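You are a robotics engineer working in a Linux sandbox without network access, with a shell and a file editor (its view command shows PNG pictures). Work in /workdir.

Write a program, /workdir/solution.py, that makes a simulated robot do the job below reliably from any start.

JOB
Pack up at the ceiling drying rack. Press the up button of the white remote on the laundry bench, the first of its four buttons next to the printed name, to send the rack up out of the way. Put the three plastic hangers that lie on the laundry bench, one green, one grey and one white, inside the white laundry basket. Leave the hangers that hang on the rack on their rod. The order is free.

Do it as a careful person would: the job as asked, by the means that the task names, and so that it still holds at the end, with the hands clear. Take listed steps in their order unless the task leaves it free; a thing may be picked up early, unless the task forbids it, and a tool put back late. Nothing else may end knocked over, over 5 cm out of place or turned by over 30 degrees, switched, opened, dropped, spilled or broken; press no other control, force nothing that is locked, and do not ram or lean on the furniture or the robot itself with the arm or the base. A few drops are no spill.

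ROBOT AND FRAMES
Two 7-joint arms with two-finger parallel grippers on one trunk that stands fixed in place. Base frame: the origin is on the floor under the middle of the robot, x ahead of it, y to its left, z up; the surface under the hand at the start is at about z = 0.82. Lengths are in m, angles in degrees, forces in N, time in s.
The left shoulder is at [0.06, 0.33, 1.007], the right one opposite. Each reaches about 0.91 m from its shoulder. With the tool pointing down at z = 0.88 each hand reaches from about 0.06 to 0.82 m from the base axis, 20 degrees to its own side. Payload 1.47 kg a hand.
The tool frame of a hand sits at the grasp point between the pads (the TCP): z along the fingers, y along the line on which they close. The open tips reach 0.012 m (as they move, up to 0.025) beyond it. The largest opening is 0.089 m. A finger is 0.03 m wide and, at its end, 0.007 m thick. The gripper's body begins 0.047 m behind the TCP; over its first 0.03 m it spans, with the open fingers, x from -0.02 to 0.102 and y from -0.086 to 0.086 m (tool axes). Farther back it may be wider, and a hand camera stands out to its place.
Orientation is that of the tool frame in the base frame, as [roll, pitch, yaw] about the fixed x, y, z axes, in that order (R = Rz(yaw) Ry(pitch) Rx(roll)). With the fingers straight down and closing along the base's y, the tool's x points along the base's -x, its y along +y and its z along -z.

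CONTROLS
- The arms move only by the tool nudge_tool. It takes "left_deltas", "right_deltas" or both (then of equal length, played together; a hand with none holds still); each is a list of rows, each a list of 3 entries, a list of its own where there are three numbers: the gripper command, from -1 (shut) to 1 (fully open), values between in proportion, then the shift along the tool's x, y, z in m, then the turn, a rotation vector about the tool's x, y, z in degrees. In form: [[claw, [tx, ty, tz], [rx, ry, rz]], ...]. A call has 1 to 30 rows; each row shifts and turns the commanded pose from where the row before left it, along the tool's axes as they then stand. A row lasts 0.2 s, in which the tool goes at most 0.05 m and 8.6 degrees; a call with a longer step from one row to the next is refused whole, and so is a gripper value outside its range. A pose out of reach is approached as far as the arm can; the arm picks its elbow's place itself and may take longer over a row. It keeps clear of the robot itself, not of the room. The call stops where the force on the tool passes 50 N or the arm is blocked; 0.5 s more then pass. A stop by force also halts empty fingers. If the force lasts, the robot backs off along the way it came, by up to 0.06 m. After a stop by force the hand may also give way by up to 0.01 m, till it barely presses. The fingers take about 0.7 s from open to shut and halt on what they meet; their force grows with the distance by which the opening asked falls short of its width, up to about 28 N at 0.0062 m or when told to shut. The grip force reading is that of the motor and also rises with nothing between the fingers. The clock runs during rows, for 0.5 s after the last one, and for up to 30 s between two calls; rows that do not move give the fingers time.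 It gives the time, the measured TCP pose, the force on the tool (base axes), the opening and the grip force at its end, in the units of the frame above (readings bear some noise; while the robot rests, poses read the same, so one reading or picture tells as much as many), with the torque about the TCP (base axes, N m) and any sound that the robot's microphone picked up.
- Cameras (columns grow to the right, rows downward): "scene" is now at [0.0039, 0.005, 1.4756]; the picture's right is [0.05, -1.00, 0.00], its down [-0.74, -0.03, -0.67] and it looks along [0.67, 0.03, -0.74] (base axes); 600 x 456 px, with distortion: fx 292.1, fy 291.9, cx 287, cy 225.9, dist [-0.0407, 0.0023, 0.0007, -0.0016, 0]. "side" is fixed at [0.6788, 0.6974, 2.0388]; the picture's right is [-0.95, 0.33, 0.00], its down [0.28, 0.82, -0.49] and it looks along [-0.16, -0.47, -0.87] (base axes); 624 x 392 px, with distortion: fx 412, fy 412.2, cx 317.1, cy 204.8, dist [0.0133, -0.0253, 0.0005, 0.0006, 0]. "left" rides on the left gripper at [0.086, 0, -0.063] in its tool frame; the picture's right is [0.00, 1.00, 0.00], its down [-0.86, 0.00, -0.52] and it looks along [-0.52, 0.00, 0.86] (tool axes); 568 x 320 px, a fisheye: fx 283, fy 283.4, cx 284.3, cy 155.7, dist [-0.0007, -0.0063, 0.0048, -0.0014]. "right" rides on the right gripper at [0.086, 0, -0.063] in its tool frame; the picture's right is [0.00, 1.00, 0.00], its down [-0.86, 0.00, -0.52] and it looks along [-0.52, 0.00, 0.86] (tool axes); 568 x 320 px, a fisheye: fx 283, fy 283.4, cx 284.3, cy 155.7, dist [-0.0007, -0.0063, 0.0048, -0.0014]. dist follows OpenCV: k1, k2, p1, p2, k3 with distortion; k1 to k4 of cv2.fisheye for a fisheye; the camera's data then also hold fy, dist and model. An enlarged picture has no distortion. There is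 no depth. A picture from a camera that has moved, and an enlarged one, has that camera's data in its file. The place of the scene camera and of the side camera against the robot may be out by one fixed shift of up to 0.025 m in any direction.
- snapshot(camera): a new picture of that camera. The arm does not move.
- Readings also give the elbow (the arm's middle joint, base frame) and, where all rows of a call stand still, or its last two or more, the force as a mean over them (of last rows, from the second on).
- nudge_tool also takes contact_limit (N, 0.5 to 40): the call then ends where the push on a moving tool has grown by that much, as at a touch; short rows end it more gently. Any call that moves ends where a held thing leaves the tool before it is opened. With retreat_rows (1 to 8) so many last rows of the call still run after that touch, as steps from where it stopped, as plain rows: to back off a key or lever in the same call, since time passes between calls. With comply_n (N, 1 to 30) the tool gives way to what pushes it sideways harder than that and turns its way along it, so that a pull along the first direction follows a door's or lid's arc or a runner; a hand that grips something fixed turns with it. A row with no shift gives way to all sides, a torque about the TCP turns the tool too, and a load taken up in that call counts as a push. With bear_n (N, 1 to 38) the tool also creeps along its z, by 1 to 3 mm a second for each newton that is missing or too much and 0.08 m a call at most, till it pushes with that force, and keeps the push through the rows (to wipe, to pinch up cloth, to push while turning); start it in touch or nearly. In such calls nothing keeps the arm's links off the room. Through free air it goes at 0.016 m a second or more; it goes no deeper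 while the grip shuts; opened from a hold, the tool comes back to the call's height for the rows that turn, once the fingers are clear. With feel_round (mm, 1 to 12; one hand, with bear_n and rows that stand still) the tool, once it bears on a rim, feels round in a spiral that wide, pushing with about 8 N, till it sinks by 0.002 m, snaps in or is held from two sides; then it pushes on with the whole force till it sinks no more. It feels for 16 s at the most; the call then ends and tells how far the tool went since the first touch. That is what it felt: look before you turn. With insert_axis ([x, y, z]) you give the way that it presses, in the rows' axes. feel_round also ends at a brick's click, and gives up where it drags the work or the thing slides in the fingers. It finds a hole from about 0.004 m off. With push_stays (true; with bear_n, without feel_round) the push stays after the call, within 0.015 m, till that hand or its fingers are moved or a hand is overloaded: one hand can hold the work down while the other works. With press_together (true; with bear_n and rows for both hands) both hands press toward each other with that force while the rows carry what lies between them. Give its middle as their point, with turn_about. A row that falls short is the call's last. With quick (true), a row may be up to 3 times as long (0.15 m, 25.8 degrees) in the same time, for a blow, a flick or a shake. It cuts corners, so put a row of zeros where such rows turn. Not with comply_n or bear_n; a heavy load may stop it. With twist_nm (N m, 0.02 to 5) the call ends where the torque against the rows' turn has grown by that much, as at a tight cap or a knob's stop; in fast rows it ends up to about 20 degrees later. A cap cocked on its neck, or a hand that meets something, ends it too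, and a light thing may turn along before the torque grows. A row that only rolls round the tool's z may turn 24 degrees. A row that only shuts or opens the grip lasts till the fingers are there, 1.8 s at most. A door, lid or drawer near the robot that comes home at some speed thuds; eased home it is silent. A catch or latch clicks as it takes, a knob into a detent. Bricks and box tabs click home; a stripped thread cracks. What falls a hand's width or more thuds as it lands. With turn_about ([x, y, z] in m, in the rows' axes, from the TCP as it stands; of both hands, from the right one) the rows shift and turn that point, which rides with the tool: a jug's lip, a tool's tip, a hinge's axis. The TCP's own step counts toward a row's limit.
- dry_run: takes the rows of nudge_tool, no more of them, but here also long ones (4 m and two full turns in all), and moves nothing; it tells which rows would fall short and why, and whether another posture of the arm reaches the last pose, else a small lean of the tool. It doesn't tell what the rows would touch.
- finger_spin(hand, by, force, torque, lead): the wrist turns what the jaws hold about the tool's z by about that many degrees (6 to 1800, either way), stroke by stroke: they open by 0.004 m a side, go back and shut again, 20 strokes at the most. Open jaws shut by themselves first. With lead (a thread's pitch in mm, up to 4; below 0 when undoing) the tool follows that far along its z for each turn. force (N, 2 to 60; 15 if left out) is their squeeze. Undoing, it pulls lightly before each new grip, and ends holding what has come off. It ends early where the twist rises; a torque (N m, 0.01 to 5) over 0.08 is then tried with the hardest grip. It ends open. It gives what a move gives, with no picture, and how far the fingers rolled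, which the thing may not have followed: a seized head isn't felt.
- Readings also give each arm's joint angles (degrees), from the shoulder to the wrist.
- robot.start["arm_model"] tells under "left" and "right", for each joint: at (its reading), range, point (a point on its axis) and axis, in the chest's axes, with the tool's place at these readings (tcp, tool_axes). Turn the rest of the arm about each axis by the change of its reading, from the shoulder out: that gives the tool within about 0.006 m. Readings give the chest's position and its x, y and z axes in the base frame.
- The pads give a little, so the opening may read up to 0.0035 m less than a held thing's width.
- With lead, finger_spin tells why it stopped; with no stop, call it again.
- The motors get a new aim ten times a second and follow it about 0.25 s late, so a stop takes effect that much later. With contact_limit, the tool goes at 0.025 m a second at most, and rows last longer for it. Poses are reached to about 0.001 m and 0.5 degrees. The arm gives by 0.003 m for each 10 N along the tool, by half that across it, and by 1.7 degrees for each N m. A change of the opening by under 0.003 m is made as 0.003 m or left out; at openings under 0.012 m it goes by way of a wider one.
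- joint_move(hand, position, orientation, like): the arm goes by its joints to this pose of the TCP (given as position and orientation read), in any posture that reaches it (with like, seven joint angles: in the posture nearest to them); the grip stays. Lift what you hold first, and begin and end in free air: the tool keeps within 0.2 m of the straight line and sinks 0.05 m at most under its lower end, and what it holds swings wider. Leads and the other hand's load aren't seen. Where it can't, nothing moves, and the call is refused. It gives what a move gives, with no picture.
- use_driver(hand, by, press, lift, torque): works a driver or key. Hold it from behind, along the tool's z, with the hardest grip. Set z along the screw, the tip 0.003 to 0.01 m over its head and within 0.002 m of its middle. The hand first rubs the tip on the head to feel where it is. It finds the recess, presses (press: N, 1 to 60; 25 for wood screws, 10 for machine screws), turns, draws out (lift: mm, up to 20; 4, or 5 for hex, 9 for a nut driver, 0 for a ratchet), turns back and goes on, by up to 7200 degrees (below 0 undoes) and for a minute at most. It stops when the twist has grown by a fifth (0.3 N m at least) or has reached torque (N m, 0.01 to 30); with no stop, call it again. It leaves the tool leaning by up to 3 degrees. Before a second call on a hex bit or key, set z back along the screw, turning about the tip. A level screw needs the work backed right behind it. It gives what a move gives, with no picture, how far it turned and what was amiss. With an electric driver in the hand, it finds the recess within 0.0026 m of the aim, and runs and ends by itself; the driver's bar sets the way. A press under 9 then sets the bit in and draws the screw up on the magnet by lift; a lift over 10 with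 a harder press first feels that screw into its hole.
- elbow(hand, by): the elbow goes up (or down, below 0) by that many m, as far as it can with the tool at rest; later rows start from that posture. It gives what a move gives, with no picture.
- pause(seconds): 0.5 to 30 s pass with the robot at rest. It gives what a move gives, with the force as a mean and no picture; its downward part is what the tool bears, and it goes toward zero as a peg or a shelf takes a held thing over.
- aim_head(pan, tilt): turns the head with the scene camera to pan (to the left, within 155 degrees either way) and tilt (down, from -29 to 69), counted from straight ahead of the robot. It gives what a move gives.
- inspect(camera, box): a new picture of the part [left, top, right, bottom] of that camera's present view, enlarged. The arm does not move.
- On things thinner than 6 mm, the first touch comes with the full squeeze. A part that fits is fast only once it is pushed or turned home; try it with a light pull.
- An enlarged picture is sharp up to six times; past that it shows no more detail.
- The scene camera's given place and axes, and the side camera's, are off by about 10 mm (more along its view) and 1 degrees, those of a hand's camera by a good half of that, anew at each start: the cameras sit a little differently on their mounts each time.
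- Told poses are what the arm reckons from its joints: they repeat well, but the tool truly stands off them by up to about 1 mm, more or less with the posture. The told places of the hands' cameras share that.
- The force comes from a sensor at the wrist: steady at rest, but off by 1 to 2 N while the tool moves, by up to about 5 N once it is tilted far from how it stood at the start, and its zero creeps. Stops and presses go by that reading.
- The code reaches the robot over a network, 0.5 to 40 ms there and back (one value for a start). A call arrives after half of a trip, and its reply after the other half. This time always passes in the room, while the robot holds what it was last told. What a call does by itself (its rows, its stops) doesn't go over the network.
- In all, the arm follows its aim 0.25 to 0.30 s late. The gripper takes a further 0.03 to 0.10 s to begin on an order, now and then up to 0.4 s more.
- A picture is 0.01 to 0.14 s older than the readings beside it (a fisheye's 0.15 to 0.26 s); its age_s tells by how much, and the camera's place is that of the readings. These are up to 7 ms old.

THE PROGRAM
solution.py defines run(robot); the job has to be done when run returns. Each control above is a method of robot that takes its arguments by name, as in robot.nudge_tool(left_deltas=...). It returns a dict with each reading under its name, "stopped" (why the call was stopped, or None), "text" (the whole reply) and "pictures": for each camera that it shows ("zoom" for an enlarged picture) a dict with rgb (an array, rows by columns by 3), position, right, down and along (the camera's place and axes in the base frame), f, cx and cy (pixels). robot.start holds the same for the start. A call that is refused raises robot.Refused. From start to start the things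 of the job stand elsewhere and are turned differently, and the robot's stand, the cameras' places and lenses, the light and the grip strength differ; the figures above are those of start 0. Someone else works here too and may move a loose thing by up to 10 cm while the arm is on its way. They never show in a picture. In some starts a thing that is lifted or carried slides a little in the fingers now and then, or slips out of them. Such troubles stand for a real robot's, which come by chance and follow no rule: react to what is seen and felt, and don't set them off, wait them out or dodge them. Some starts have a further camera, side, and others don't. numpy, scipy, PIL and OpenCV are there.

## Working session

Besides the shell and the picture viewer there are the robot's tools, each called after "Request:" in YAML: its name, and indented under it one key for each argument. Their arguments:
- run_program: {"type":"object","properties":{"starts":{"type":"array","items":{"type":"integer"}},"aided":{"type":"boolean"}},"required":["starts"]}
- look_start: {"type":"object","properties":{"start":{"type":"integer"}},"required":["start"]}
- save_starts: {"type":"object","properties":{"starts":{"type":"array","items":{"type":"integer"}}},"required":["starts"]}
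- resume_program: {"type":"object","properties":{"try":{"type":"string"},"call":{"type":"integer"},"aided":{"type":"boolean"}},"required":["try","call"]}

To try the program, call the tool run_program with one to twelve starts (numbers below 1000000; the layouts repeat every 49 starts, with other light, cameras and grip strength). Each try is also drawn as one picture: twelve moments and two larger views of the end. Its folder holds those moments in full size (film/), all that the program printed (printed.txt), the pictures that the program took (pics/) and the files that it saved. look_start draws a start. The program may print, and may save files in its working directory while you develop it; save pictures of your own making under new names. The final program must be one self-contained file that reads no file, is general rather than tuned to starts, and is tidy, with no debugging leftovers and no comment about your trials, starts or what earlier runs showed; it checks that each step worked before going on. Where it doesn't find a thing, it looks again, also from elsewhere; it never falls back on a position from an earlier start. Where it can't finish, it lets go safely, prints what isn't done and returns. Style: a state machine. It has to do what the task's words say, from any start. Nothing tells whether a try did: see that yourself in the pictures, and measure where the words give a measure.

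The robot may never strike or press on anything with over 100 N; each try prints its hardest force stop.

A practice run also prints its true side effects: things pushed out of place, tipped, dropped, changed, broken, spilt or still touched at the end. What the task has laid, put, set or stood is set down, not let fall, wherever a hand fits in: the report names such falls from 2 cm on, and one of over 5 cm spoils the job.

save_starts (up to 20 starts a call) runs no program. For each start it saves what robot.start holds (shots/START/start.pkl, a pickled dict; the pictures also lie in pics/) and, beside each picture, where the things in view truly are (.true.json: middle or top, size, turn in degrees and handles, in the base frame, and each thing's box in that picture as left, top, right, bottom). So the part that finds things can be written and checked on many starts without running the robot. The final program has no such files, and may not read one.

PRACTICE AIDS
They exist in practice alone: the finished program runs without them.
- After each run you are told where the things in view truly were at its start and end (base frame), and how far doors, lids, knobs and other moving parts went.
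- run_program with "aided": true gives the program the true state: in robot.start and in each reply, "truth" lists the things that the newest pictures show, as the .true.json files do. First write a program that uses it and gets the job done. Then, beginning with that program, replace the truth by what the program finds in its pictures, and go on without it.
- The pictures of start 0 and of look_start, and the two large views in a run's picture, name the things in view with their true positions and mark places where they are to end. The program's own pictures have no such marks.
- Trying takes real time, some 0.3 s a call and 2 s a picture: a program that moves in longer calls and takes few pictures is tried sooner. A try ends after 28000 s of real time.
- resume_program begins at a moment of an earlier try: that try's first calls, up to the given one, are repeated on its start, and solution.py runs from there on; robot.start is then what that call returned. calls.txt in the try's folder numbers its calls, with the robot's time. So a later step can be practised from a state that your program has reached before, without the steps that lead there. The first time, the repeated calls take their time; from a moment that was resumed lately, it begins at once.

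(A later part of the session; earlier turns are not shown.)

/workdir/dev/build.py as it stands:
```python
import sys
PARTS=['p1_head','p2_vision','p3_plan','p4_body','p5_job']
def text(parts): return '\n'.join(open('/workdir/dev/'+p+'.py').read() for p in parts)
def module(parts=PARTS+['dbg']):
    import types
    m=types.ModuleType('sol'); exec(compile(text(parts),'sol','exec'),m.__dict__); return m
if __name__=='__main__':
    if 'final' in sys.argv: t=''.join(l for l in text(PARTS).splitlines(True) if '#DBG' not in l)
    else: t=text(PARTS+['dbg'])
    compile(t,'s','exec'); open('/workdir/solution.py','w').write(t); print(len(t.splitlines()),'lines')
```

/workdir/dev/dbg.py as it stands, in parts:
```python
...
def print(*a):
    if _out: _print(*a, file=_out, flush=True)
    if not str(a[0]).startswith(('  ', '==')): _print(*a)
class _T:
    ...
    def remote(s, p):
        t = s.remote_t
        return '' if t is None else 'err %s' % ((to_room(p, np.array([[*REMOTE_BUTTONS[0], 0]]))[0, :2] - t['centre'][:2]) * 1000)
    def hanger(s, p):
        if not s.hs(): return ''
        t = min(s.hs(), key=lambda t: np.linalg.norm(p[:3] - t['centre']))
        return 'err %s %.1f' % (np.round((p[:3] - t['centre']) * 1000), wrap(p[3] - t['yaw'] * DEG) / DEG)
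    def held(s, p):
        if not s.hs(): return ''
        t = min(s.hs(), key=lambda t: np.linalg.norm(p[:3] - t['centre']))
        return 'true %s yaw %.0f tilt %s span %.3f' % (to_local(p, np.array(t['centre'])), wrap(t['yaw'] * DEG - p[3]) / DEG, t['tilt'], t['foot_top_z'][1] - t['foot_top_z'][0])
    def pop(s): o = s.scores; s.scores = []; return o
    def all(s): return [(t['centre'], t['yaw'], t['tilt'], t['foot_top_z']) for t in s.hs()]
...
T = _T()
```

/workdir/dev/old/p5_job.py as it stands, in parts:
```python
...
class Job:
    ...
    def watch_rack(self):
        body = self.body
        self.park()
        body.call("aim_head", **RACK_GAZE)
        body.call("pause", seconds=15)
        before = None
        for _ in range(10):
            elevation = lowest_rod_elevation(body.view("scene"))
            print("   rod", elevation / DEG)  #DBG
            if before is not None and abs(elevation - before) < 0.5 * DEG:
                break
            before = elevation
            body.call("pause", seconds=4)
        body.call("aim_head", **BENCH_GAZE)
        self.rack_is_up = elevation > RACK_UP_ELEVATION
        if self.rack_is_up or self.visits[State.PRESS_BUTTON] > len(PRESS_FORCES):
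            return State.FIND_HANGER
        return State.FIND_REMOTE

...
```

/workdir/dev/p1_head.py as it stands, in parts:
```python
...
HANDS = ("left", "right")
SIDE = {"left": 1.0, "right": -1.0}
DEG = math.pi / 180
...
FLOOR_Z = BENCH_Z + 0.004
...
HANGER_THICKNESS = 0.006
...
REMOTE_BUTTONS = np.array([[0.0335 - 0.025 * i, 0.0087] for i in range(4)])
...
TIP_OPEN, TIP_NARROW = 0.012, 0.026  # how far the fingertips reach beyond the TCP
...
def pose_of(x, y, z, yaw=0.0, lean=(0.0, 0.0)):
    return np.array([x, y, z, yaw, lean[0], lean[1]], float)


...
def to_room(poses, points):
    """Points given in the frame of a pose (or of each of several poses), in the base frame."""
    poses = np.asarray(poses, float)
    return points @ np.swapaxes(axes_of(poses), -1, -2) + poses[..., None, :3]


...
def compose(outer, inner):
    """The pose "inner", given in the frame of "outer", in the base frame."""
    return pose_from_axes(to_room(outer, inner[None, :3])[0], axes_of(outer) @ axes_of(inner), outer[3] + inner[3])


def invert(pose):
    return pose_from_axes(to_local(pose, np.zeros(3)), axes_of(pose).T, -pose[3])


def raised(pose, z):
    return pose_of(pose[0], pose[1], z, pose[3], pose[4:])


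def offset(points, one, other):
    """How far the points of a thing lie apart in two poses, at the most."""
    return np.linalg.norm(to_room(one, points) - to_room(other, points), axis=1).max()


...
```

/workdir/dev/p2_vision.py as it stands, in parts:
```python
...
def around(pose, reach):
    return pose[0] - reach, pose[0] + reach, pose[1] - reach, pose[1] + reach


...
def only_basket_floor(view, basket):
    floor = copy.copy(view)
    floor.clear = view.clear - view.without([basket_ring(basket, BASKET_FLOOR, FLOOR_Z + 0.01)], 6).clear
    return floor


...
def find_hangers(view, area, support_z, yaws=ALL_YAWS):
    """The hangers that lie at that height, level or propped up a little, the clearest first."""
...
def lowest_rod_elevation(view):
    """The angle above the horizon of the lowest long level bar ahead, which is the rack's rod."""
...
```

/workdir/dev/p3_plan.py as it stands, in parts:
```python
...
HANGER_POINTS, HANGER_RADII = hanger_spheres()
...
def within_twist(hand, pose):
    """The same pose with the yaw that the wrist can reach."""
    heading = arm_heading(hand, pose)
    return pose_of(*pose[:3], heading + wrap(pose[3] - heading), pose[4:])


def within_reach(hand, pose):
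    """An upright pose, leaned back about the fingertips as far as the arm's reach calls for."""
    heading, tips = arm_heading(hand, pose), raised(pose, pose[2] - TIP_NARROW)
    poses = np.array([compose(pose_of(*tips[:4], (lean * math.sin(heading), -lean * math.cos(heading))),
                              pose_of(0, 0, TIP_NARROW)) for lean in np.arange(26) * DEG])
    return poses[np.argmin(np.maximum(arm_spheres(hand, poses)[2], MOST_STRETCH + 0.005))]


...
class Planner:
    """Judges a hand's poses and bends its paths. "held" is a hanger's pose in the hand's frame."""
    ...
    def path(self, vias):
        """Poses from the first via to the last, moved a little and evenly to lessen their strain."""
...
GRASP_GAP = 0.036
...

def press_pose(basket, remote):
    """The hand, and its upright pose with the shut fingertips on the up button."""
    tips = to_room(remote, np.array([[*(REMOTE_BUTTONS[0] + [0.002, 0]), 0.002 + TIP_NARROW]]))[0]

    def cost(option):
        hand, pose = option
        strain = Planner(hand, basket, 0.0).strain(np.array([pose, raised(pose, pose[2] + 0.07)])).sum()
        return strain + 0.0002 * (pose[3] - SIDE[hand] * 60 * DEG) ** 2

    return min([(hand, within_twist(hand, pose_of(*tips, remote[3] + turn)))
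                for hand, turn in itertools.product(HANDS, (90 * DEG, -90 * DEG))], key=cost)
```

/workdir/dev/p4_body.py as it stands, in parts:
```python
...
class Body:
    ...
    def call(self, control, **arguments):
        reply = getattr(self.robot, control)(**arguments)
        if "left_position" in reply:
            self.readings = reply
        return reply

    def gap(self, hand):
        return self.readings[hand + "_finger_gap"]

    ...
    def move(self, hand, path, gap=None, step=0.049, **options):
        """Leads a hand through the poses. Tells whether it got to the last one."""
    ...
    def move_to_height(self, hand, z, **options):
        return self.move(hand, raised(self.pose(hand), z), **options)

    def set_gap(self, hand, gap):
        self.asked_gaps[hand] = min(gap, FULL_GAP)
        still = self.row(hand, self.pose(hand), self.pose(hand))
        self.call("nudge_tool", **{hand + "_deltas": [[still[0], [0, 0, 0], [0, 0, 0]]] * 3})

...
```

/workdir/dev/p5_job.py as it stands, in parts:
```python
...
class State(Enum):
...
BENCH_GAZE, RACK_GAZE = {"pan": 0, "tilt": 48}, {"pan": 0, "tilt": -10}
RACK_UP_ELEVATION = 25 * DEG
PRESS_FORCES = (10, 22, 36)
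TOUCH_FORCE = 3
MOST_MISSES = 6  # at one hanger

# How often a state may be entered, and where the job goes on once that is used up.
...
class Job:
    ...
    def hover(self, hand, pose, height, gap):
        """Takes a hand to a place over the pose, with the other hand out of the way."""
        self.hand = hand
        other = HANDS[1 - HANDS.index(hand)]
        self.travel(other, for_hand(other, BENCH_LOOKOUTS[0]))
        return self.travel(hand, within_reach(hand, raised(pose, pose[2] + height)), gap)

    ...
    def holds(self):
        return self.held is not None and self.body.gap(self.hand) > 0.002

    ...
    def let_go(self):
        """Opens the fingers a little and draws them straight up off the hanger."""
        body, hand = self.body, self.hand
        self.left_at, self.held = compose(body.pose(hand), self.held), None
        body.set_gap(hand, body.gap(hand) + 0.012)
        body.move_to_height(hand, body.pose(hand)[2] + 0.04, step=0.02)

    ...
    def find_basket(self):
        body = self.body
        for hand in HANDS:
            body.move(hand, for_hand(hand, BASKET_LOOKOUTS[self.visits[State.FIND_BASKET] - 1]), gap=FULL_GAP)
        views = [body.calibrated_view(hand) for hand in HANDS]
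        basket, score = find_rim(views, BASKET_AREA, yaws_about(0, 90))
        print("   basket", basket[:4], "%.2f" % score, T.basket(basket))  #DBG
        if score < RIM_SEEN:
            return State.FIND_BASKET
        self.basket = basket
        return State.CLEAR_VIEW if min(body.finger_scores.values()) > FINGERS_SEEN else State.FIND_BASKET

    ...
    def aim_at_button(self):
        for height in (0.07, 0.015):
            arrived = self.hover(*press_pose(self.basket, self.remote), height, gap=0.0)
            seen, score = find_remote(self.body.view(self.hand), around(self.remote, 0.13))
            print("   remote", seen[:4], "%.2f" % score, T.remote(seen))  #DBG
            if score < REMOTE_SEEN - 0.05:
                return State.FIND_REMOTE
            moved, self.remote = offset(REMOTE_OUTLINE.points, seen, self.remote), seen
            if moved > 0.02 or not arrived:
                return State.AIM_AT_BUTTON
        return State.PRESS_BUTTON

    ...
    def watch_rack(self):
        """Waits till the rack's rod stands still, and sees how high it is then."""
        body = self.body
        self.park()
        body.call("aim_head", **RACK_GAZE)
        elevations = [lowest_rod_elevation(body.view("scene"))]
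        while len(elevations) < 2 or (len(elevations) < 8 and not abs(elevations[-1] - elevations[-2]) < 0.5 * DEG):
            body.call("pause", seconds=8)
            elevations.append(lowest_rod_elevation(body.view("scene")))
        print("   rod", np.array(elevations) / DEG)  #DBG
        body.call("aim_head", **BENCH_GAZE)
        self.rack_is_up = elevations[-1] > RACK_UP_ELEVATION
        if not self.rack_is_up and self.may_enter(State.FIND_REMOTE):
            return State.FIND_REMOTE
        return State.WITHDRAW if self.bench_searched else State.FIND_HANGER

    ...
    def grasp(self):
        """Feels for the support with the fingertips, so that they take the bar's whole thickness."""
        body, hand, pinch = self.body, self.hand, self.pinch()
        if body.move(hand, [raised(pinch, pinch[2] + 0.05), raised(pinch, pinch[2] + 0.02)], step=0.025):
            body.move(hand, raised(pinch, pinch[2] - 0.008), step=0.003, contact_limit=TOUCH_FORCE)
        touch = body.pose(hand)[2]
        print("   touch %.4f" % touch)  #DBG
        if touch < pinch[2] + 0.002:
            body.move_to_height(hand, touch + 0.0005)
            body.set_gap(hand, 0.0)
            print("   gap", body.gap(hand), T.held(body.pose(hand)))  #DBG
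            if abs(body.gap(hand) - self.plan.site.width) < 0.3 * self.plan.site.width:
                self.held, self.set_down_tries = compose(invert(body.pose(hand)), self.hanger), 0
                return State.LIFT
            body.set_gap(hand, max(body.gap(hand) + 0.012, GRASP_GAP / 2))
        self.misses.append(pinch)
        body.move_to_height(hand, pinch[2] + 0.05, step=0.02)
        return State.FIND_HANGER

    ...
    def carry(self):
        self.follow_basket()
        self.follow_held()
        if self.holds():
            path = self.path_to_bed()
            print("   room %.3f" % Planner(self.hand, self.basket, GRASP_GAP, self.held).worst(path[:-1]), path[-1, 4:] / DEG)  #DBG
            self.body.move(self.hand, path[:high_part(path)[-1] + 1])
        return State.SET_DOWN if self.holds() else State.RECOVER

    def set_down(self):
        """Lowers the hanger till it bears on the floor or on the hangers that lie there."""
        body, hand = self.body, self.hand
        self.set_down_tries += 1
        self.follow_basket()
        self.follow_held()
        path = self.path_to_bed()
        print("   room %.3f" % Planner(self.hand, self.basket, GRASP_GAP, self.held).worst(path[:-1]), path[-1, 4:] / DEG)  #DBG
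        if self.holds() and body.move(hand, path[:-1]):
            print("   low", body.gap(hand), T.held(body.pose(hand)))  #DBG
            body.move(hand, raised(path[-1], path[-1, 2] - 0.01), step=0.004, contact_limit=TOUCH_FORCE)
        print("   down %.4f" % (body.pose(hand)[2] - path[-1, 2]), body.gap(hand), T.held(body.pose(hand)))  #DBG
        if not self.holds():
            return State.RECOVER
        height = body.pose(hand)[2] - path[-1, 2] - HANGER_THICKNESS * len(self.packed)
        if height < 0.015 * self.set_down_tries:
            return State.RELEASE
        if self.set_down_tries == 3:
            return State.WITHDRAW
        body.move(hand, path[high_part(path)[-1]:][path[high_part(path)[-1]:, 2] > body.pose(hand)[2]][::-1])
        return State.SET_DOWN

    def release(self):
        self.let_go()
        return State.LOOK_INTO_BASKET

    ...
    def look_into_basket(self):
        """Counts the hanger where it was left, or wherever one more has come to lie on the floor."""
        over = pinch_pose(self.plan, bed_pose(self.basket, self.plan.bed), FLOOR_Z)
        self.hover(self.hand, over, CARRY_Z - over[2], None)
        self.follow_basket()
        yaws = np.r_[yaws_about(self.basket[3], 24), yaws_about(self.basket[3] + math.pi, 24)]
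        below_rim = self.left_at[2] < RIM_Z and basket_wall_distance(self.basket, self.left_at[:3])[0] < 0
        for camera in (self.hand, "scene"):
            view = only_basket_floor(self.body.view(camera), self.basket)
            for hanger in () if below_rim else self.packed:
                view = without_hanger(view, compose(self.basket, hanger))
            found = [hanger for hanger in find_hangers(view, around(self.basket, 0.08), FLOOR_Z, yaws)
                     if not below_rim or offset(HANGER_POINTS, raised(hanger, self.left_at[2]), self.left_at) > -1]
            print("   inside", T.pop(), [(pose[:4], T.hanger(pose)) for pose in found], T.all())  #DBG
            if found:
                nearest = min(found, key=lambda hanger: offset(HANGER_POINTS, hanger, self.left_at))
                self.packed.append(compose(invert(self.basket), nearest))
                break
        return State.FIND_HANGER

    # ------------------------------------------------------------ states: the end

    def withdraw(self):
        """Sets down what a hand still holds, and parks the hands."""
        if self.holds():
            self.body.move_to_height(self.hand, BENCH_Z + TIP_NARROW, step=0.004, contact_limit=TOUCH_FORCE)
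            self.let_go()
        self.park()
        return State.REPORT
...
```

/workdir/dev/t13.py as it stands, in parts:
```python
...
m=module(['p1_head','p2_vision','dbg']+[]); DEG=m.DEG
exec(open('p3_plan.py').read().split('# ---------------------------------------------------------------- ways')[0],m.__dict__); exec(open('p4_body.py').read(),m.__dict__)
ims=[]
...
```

```bash
cd /workdir/dev; python - <<'E'
p=open('p3_plan.py').read()
a=p.index("def press_pose(")
p=p[:a]+'''def on_button(remote, yaw):
    """An upright hand with its shut fingertips on the up button, a little toward the name."""
    return pose_of(*to_room(remote, np.array([[*(REMOTE_BUTTONS[0] + [0.002, 0]), 0.002 + TIP_NARROW]]))[0], yaw)


def best_press(basket, remote):
    """The hand and its pose. The fingertips' long side lies across the row of buttons."""
    def cost(option):
        hand, pose = option
        strain = Planner(hand, basket, 0.0).strain(np.array([pose, raised(pose, pose[2] + 0.07)])).sum()
        return strain + 0.0002 * (pose[3] - SIDE[hand] * 60 * DEG) ** 2

    return min([(hand, within_twist(hand, on_button(remote, remote[3] + turn)))
                for hand, turn in itertools.product(HANDS, (90 * DEG, -90 * DEG))], key=cost)

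'''
open('p3_plan.py','w').write(p)
j=open('p5_job.py').read()
def rep(a,b):
    global j
    assert a in j,a
    j=j.replace(a,b)
rep("self.hover(*press_pose(","self.hover(*best_press(")
rep('''        body = self.body
        hand, upright = press_pose(self.basket, self.remote)
        if hand != self.hand or abs(upright[3] - body.pose(hand)[3]) > 30 * DEG:
            return State.AIM_AT_BUTTON
        press = within_reach(hand, upright)
''','''        body, hand = self.body, self.hand
        press = within_reach(hand, on_button(self.remote, body.pose(hand)[3]))
''')
rep('''        elevations = [lowest_rod_elevation(body.view("scene"))]
        while len(elevations) < 2 or (len(elevations) < 8 and not abs(elevations[-1] - elevations[-2]) < 0.5 * DEG):
            body.call("pause", seconds=8)
            elevations.append(lowest_rod_elevation(body.view("scene")))
        print("   rod", np.array(elevations) / DEG)  #DBG
        body.call("aim_head", **BENCH_GAZE)
        self.rack_is_up = elevations[-1] > RACK_UP_ELEVATION
''','''        elevation = lowest_rod_elevation(body.view("scene"))
        for _ in range(8):
            body.call("pause", seconds=6)
            before, elevation = elevation, lowest_rod_elevation(body.view("scene"))
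            print("   rod %.1f %.1f" % (before / DEG, elevation / DEG))  #DBG
            if abs(elevation - before) < 0.5 * DEG:
                break
        body.call("aim_head", **BENCH_GAZE)
        self.rack_is_up = elevation > RACK_UP_ELEVATION
''')
rep('''            body.set_gap(hand, max(body.gap(hand) + 0.012, GRASP_GAP / 2))
''','''            if body.gap(hand) > EMPTY_GAP:
                body.set_gap(hand, body.gap(hand) + RELEASE_OPENING)
''')
rep("self.body.gap(self.hand) > 0.002","self.body.gap(self.hand) > EMPTY_GAP")
rep("body.set_gap(hand, body.gap(hand) + 0.012)","body.set_gap(hand, body.gap(hand) + RELEASE_OPENING)")
rep("TOUCH_FORCE = 3\n","TOUCH_FORCE = 3\nEMPTY_GAP, RELEASE_OPENING = 0.002, 0.012\n")
a=j.index("        if self.holds() and body.move(hand, path[:-1]):"); b=j.index("    def release(self):")
j=j[:a]+'''        if self.holds():
            body.move(hand, path[:-1])
            print("   low", body.gap(hand), T.held(body.pose(hand)))  #DBG
        if self.holds():
            body.move_to_height(hand, path[-1, 2] - 0.01, step=0.004, contact_limit=TOUCH_FORCE)
        print("   down %.4f" % (body.pose(hand)[2] - path[-1, 2]), body.gap(hand), T.held(body.pose(hand)))  #DBG
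        if not self.holds():
            return State.RECOVER
        too_high = body.pose(hand)[2] - path[-1, 2] > HANGER_THICKNESS * len(self.packed) + 0.02
        return State.SET_DOWN if too_high and self.set_down_tries < 3 else State.RELEASE

'''+j[b:]
a=j.index("        below_rim = "); b=j.index("    # ------------------------------------------------------------ states: the end")
j=j[:a]+'''
        def is_this_one(hanger):
            earlier = [offset(HANGER_POINTS, hanger, compose(self.basket, other)) for other in self.packed]
            return offset(HANGER_POINTS, hanger, self.left_at) < 0.07 or min(earlier, default=1) > 0.025

        for camera in (self.hand, "scene"):
            view = only_basket_floor(self.body.view(camera), self.basket)
            found = list(filter(is_this_one, find_hangers(view, around(self.basket, 0.08), FLOOR_Z, yaws)))
            print("   inside", T.pop(), [(pose[:4], T.hanger(pose)) for pose in found], T.all())  #DBG
            if found:
                nearest = min(found, key=lambda hanger: offset(HANGER_POINTS, hanger, self.left_at))
                self.packed.append(compose(invert(self.basket), nearest))
                break
        return State.FIND_HANGER

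'''+j[b:]
open('p5_job.py','w').write(j)
E
python build.py
```

```text
1250 lines
```

Request:
run_program:
  starts: [8,23,3,6,20,22]
  aided: true

```text
start 8: the program ran to its end; ended at 154 s after 95 calls; force stops 0; side effects: basket on the floor; basket was pushed out of place; basket was dropped, not set down; picture: runs/014_start8/film.png
truly, at the start (base frame, m): rack up button middle [0.625, 0.422, 0.836], slid to -0.0 (shut 0.0, open 0.002); plastic hanger middle [0.468, -0.337, 0.823], turned -84.0 degrees; laundry basket middle [0.504, 0.036, 1.028], turned 165.0 degrees; plastic hanger middle [0.696, -0.303, 0.823], turned -84.0 degrees; plastic hanger middle [0.406, 0.521, 0.823], turned -84.0 degrees; rack light button middle [0.55, 0.414, 0.836], slid to -0.0 (shut 0.0, open 0.002); rack down button middle [0.575, 0.417, 0.836], slid to -0.0 (shut 0.0, open 0.002); drying rack remote middle [0.592, 0.41, 0.827], turned -84.0 degrees; rack stop button middle [0.6, 0.419, 0.836], slid to -0.0 (shut 0.0, open 0.002)
truly, at the end (base frame, m): plastic hanger middle [0.468, -0.337, 0.823], turned -84.0 degrees; laundry basket middle [-1.049, -0.148, 0.165], turned -89.0 degrees; plastic hanger middle [0.696, -0.303, 0.823], turned -84.0 degrees; plastic hanger middle [0.406, 0.521, 0.823], turned -84.0 degrees; clothes peg middle [0.726, -0.479, 0.825], turned -9.0 degrees; peg jaw middle [0.732, -0.472, 0.825], turned to -0.0 degrees (shut 0.0, open 16.0)
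truly, parts that move: rack up button slides from 0 (shut) to 2 (open) mm: -0 at the start, -0 to -0 on the way, -0 at the end; rack light button slides from 0 (shut) to 2 (open) mm: -0 at the start, -0 to -0 on the way, -0 at the end; rack down button slides from 0 (shut) to 2 (open) mm: -0 at the start, -0 to -0 on the way, -0 at the end; rack stop button slides from 0 (shut) to 2 (open) mm: -0 at the start, -0 to -0 on the way, -0 at the end; peg jaw turns from 0 (shut) to 16 (open) degrees: -0 at the start, -0 to -0 on the way, -0 at the end; peg jaw turns from 0 (shut) to 16 (open) degrees: -0 at the start, -0 to -0 on the way, -0 at the end; peg jaw turns from 0 (shut) to 16 (open) degrees: -0 at the start, -0 to -0 on the way, -0 at the end
Not done: the rack was not seen to go up; no upright basket was found, so the hangers still lie on the bench.

start 23: the program ran to its end; ended at 125 s after 92 calls; force stops 0; side effects: none; picture: runs/014_start23/film.png
truly, at the start (base frame, m): rack up button middle [0.705, 0.208, 0.836], slid to -0.0 (shut 0.0, open 0.002); plastic hanger middle [0.401, -0.505, 0.823], turned -95.0 degrees; laundry basket middle [0.368, -0.01, 0.958], turned 156.0 degrees; plastic hanger middle [0.631, -0.516, 0.823], turned -95.0 degrees; plastic hanger middle [0.514, 0.355, 0.823], turned -94.0 degrees
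truly, at the end (base frame, m): rack up button middle [0.705, 0.208, 0.836], slid to -0.0 (shut 0.0, open 0.002); plastic hanger middle [0.401, -0.505, 0.823], turned -95.0 degrees; laundry basket middle [0.368, -0.01, 0.958], turned 156.0 degrees; plastic hanger middle [0.631, -0.516, 0.823], turned -95.0 degrees; plastic hanger middle [0.514, 0.355, 0.823], turned -94.0 degrees; rack light button middle [0.631, 0.215, 0.836], slid to -0.0 (shut 0.0, open 0.002); rack down button middle [0.655, 0.212, 0.836], slid to -0.0 (shut 0.0, open 0.002); rack stop button middle [0.68, 0.21, 0.836], slid to -0.0 (shut 0.0, open 0.002); drying rack remote middle [0.671, 0.203, 0.827], turned -95.0 degrees; peg jaw middle [0.633, -0.69, 0.825], turned to -0.0 degrees (shut 0.0, open 16.0)
truly, parts that move: rack up button slides from 0 (shut) to 2 (open) mm: -0 at the start, -0 to -0 on the way, -0 at the end; peg jaw turns from 0 (shut) to 16 (open) degrees: -0 at the start, -0 to -0 on the way, -0 at the end; rack light button slides from 0 (shut) to 2 (open) mm: -0 at the start, -0 to -0 on the way, -0 at the end; rack down button slides from 0 (shut) to 2 (open) mm: -0 at the start, -0 to -0 on the way, -0 at the end; rack stop button slides from 0 (shut) to 2 (open) mm: -0 at the start, -0 to -0 on the way, -0 at the end; peg jaw turns from 0 (shut) to 16 (open) degrees: -0 at the start, -0 to -0 on the way, -0 at the end; peg jaw turns from 0 (shut) to 16 (open) degrees: -0 at the start, -0 to -0 on the way, -0 at the end; peg jaw turns from 0 (shut) to 16 (open) degrees: -0 at the start, -0 to -0 on the way, -0 at the end
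Not done: the rack was not seen to go up; no upright basket was found, so the hangers still lie on the bench.

start 3: the program crashed; ended at 72 s after 36 calls; force stops 0; side effects: none; picture: runs/014_start3/film.png
truly, at the start (base frame, m): plastic hanger middle [0.445, -0.41, 0.823], turned -89.0 degrees; laundry basket middle [0.664, 0.035, 0.955], turned -2.0 degrees; plastic hanger middle [0.675, -0.398, 0.823], turned -89.0 degrees; plastic hanger middle [0.467, 0.45, 0.823], turned -89.0 degrees
truly, at the end (base frame, m): rack up button middle [0.675, 0.33, 0.836], slid to -0.0 (shut 0.0, open 0.002); plastic hanger middle [0.445, -0.41, 0.823], turned -89.0 degrees; laundry basket middle [0.664, 0.035, 0.955], turned -2.0 degrees; plastic hanger middle [0.675, -0.398, 0.823], turned -89.0 degrees; plastic hanger middle [0.467, 0.45, 0.823], turned -89.0 degrees; rack light button middle [0.6, 0.33, 0.836], slid to -0.0 (shut 0.0, open 0.002); rack down button middle [0.625, 0.33, 0.836], slid to -0.0 (shut 0.0, open 0.002); rack stop button middle [0.65, 0.33, 0.836], slid to -0.0 (shut 0.0, open 0.002); drying rack remote middle [0.641, 0.322, 0.827], turned -90.0 degrees; peg jaw middle [0.694, -0.57, 0.825], turned to -0.0 degrees (shut 0.0, open 16.0); clothes peg middle [0.688, -0.576, 0.825], turned -14.0 degrees
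truly, parts that move: peg jaw turns from 0 (shut) to 16 (open) degrees: -0 at the start, -0 to -0 on the way, -0 at the end; rack up button slides from 0 (shut) to 2 (open) mm: -0 at the start, -0 to 1.4 on the way, -0 at the end; rack stop button slides from 0 (shut) to 2 (open) mm: -0 at the start, -0 to -0 on the way, -0 at the end; rack down button slides from 0 (shut) to 2 (open) mm: -0 at the start, -0 to -0 on the way, -0 at the end; rack light button slides from 0 (shut) to 2 (open) mm: -0 at the start, -0 to -0 on the way, -0 at the end; fan swing button slides from 0 (shut) to 2 (open) mm: -0 at the start, -0 to -0 on the way, -0 at the end; fan speed button slides from 0 (shut) to 2 (open) mm: -0 at the start, -0 to -0 on the way, -0 at the end; fan remote power button slides from 0 (shut) to 2 (open) mm: -0 at the start, -0 to -0 on the way, -0 at the end
Traceback (most recent call last):
  File "solution.py", line 1203, in run
    Job(robot).run()
    ~~~~~~~~~~~~~~^^
  File "solution.py", line 865, in run
    state = getattr(self, state.name.lower())()
  File "solution.py", line 1054, in find_hanger
    for found in self.hanger_sightings() if self.basket is not NO_BASKET else ():
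                 ^^^^^^^^^^^^^^^^^^^^^^^^^^^^^^^^^^^^^^^^^^^^^^^^^^^^^^^^^^^^^^^
  File "solution.py", line 1042, in hanger_sightings
    for view in self.bench_views(BENCH_LOOKOUTS if len(self.packed) < HANGER_COUNT else BENCH_LOOKOUTS[:1]):
                ~~~~~~~~~~~~~~~~^^^^^^^^^^^^^^^^^^^^^^^^^^^^^^^^^^^^^^^^^^^^^^^^^^^^^^^^^^^^^^^^^^^^^^^^^^^
  File "solution.py", line 900, in bench_views
    self.follow_basket()
    ~~~~~~~~~~~~~~~~~~^^
  File "solution.py", line 915, in follow_basket
    if moved or score < 0.8 * self.rim_score: print("   basket", "MOVED" * moved, pose[:4], "score %.2f" % score, T.basket(pose))  #DBG
                                                                 ~~~~~~~~^~~~~~~
TypeError: can't multiply sequence by non-int of type 'numpy.bool'

start 6: the program ran to its end; ended at 214 s after 118 calls; force stops 0; side effects: none; picture: runs/014_start6/film.png
truly, at the start (base frame, m): plastic hanger middle [0.511, -0.4, 0.823], turned -87.0 degrees; laundry basket middle [0.619, 0.045, 0.955], turned 3.0 degrees; plastic hanger middle [0.741, -0.378, 0.823], turned -87.0 degrees; plastic hanger middle [0.498, 0.461, 0.823], turned -87.0 degrees
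truly, at the end (base frame, m): rack up button middle [0.71, 0.349, 0.836], slid to -0.0 (shut 0.0, open 0.002); plastic hanger middle [0.64, 0.027, 0.834], turned -174.0 degrees; laundry basket middle [0.619, 0.045, 0.955], turned 3.0 degrees; plastic hanger middle [0.622, 0.03, 0.84], turned -176.0 degrees; plastic hanger middle [0.618, 0.057, 0.827], turned 3.0 degrees; rack light button middle [0.636, 0.346, 0.836], slid to -0.0 (shut 0.0, open 0.002); rack down button middle [0.66, 0.347, 0.836], slid to -0.0 (shut 0.0, open 0.002); rack stop button middle [0.685, 0.348, 0.836], slid to -0.0 (shut 0.0, open 0.002); drying rack remote middle [0.677, 0.34, 0.827], turned -87.0 degrees
truly, parts that move: rack up button slides from 0 (shut) to 2 (open) mm: -0 at the start, -0 to 1.5 on the way, -0 at the end; rack stop button slides from 0 (shut) to 2 (open) mm: -0 at the start, -0 to -0 on the way, -0 at the end; rack down button slides from 0 (shut) to 2 (open) mm: -0 at the start, -0 to -0 on the way, -0 at the end; rack light button slides from 0 (shut) to 2 (open) mm: -0 at the start, -0 to -0 on the way, -0 at the end; fan swing button slides from 0 (shut) to 2 (open) mm: -0 at the start, -0 to -0 on the way, -0 at the end; fan speed button slides from 0 (shut) to 2 (open) mm: -0 at the start, -0 to -0 on the way, -0 at the end; fan remote power button slides from 0 (shut) to 2 (open) mm: -0 at the start, -0 to -0 on the way, -0 at the end; peg jaw turns from 0 (shut) to 16 (open) degrees: -0 at the start, -0 to -0 on the way, -0 at the end
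The rack is up and the hangers lie in the basket.

start 20: the program crashed; ended at 142 s after 75 calls; force stops 0; side effects: stored hanger is still touched; picture: runs/014_start20/film.png
truly, at the start (base frame, m): plastic hanger middle [0.509, -0.427, 0.823], turned -92.0 degrees; laundry basket middle [0.557, -0.021, 0.958], turned 28.0 degrees; plastic hanger middle [0.767, -0.457, 0.823], turned -90.0 degrees; plastic hanger middle [0.447, 0.505, 0.823], turned -85.0 degrees
truly, at the end (base frame, m): rack up button middle [0.661, 0.401, 0.836], slid to -0.0 (shut 0.0, open 0.002); plastic hanger middle [0.559, -0.032, 1.126], turned -152.0 degrees; laundry basket middle [0.559, -0.023, 0.955], turned 28.0 degrees; plastic hanger middle [0.767, -0.457, 0.823], turned -90.0 degrees; plastic hanger middle [0.546, -0.008, 0.827], turned 30.0 degrees; rack light button middle [0.587, 0.394, 0.836], slid to -0.0 (shut 0.0, open 0.002); rack down button middle [0.612, 0.397, 0.836], slid to -0.0 (shut 0.0, open 0.002); rack stop button middle [0.637, 0.399, 0.836], slid to -0.0 (shut 0.0, open 0.002); drying rack remote middle [0.628, 0.39, 0.827], turned -85.0 degrees
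truly, parts that move: rack up button slides from 0 (shut) to 2 (open) mm: -0 at the start, -0 to 1.5 on the way, -0 at the end; rack stop button slides from 0 (shut) to 2 (open) mm: -0 at the start, -0 to -0 on the way, -0 at the end; rack down button slides from 0 (shut) to 2 (open) mm: -0 at the start, -0 to -0 on the way, -0 at the end; rack light button slides from 0 (shut) to 2 (open) mm: -0 at the start, -0 to -0 on the way, -0 at the end; fan swing button slides from 0 (shut) to 2 (open) mm: -0 at the start, -0 to -0 on the way, -0 at the end; fan speed button slides from 0 (shut) to 2 (open) mm: -0 at the start, -0 to -0 on the way, -0 at the end; fan remote power button slides from 0 (shut) to 2 (open) mm: -0 at the start, -0 to -0 on the way, -0 at the end; peg jaw turns from 0 (shut) to 16 (open) degrees: -0 at the start, -0 to -0 on the way, -0 at the end
Traceback (most recent call last):
  File "solution.py", line 1203, in run
    Job(robot).run()
    ~~~~~~~~~~~~~~^^
  File "solution.py", line 865, in run
    state = getattr(self, state.name.lower())()
  File "solution.py", line 1132, in set_down
    self.follow_basket()
    ~~~~~~~~~~~~~~~~~~^^
  File "solution.py", line 915, in follow_basket
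    if moved or score < 0.8 * self.rim_score: print("   basket", "MOVED" * moved, pose[:4], "score %.2f" % score, T.basket(pose))  #DBG
                                                                 ~~~~~~~~^~~~~~~
TypeError: can't multiply sequence by non-int of type 'numpy.bool'

start 22: the program ran to its end; ended at 214 s after 118 calls; force stops 0; side effects: none; picture: runs/014_start22/film.png
truly, at the start (base frame, m): plastic hanger middle [0.49, -0.494, 0.823], turned -93.0 degrees; laundry basket middle [0.741, -0.074, 0.955], turned 177.0 degrees; plastic hanger middle [0.72, -0.496, 0.823], turned -93.0 degrees; plastic hanger middle [0.564, 0.363, 0.823], turned -93.0 degrees
truly, at the end (base frame, m): rack up button middle [0.764, 0.231, 0.836], slid to -0.0 (shut 0.0, open 0.002); plastic hanger middle [0.746, -0.093, 0.833], turned 178.0 degrees; laundry basket middle [0.741, -0.073, 0.955], turned 177.0 degrees; plastic hanger middle [0.745, -0.092, 0.839], turned 177.0 degrees; plastic hanger middle [0.745, -0.088, 0.827], turned 178.0 degrees
truly, parts that move: rack up button slides from 0 (shut) to 2 (open) mm: -0 at the start, -0 to 1.5 on the way, -0 at the end; rack stop button slides from 0 (shut) to 2 (open) mm: -0 at the start, -0 to -0 on the way, -0 at the end; rack down button slides from 0 (shut) to 2 (open) mm: -0 at the start, -0 to -0 on the way, -0 at the end; rack light button slides from 0 (shut) to 2 (open) mm: -0 at the start, -0 to -0 on the way, -0 at the end; fan swing button slides from 0 (shut) to 2 (open) mm: -0 at the start, -0 to -0 on the way, -0 at the end; fan speed button slides from 0 (shut) to 2 (open) mm: -0 at the start, -0 to -0 on the way, -0 at the end; fan remote power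 button slides from 0 (shut) to 2 (open) mm: -0 at the start, -0 to -0 on the way, -0 at the end; peg jaw turns from 0 (shut) to 16 (open) degrees: -0 at the start, -0 to -0 on the way, -0 at the end
The rack is up and the hangers lie in the basket.
```

```bash
cd /workdir; ls; ls runs | tail -20; ls dev; wc -l dev/p*.py solution.py
```

```text
dev
pics
runs
shots
solution.py
start0
012_start15
012_start7
013_start11
013_start16
013_start17
013_start18
013_start19
013_start2
013_start20
013_start22
013_start3
013_start5
013_start6
013_start9
014_start20
014_start22
014_start23
014_start3
014_start6
014_start8
base.py
build.py
cam.py
data.py
dbg.py
lst.py
m1.png
m2.png
mosaic.py
old
p1_head.py
p2_vision.py
p3_plan.py
p4_body.py
p5_job.py
runlib.py
t1.py
t10.py
t11.py
t12.py
t13.py
t14.py
t2.py
t3.py
t4.py
t5.py
t6.py
t7.py
t8.py
t9.py
x1.py
x2.py
x3.py
x4.py
x5.py
   159 dev/p1_head.py
   320 dev/p2_vision.py
   224 dev/p3_plan.py
    83 dev/p4_body.py
   414 dev/p5_job.py
  1250 solution.py
  2450 total
```

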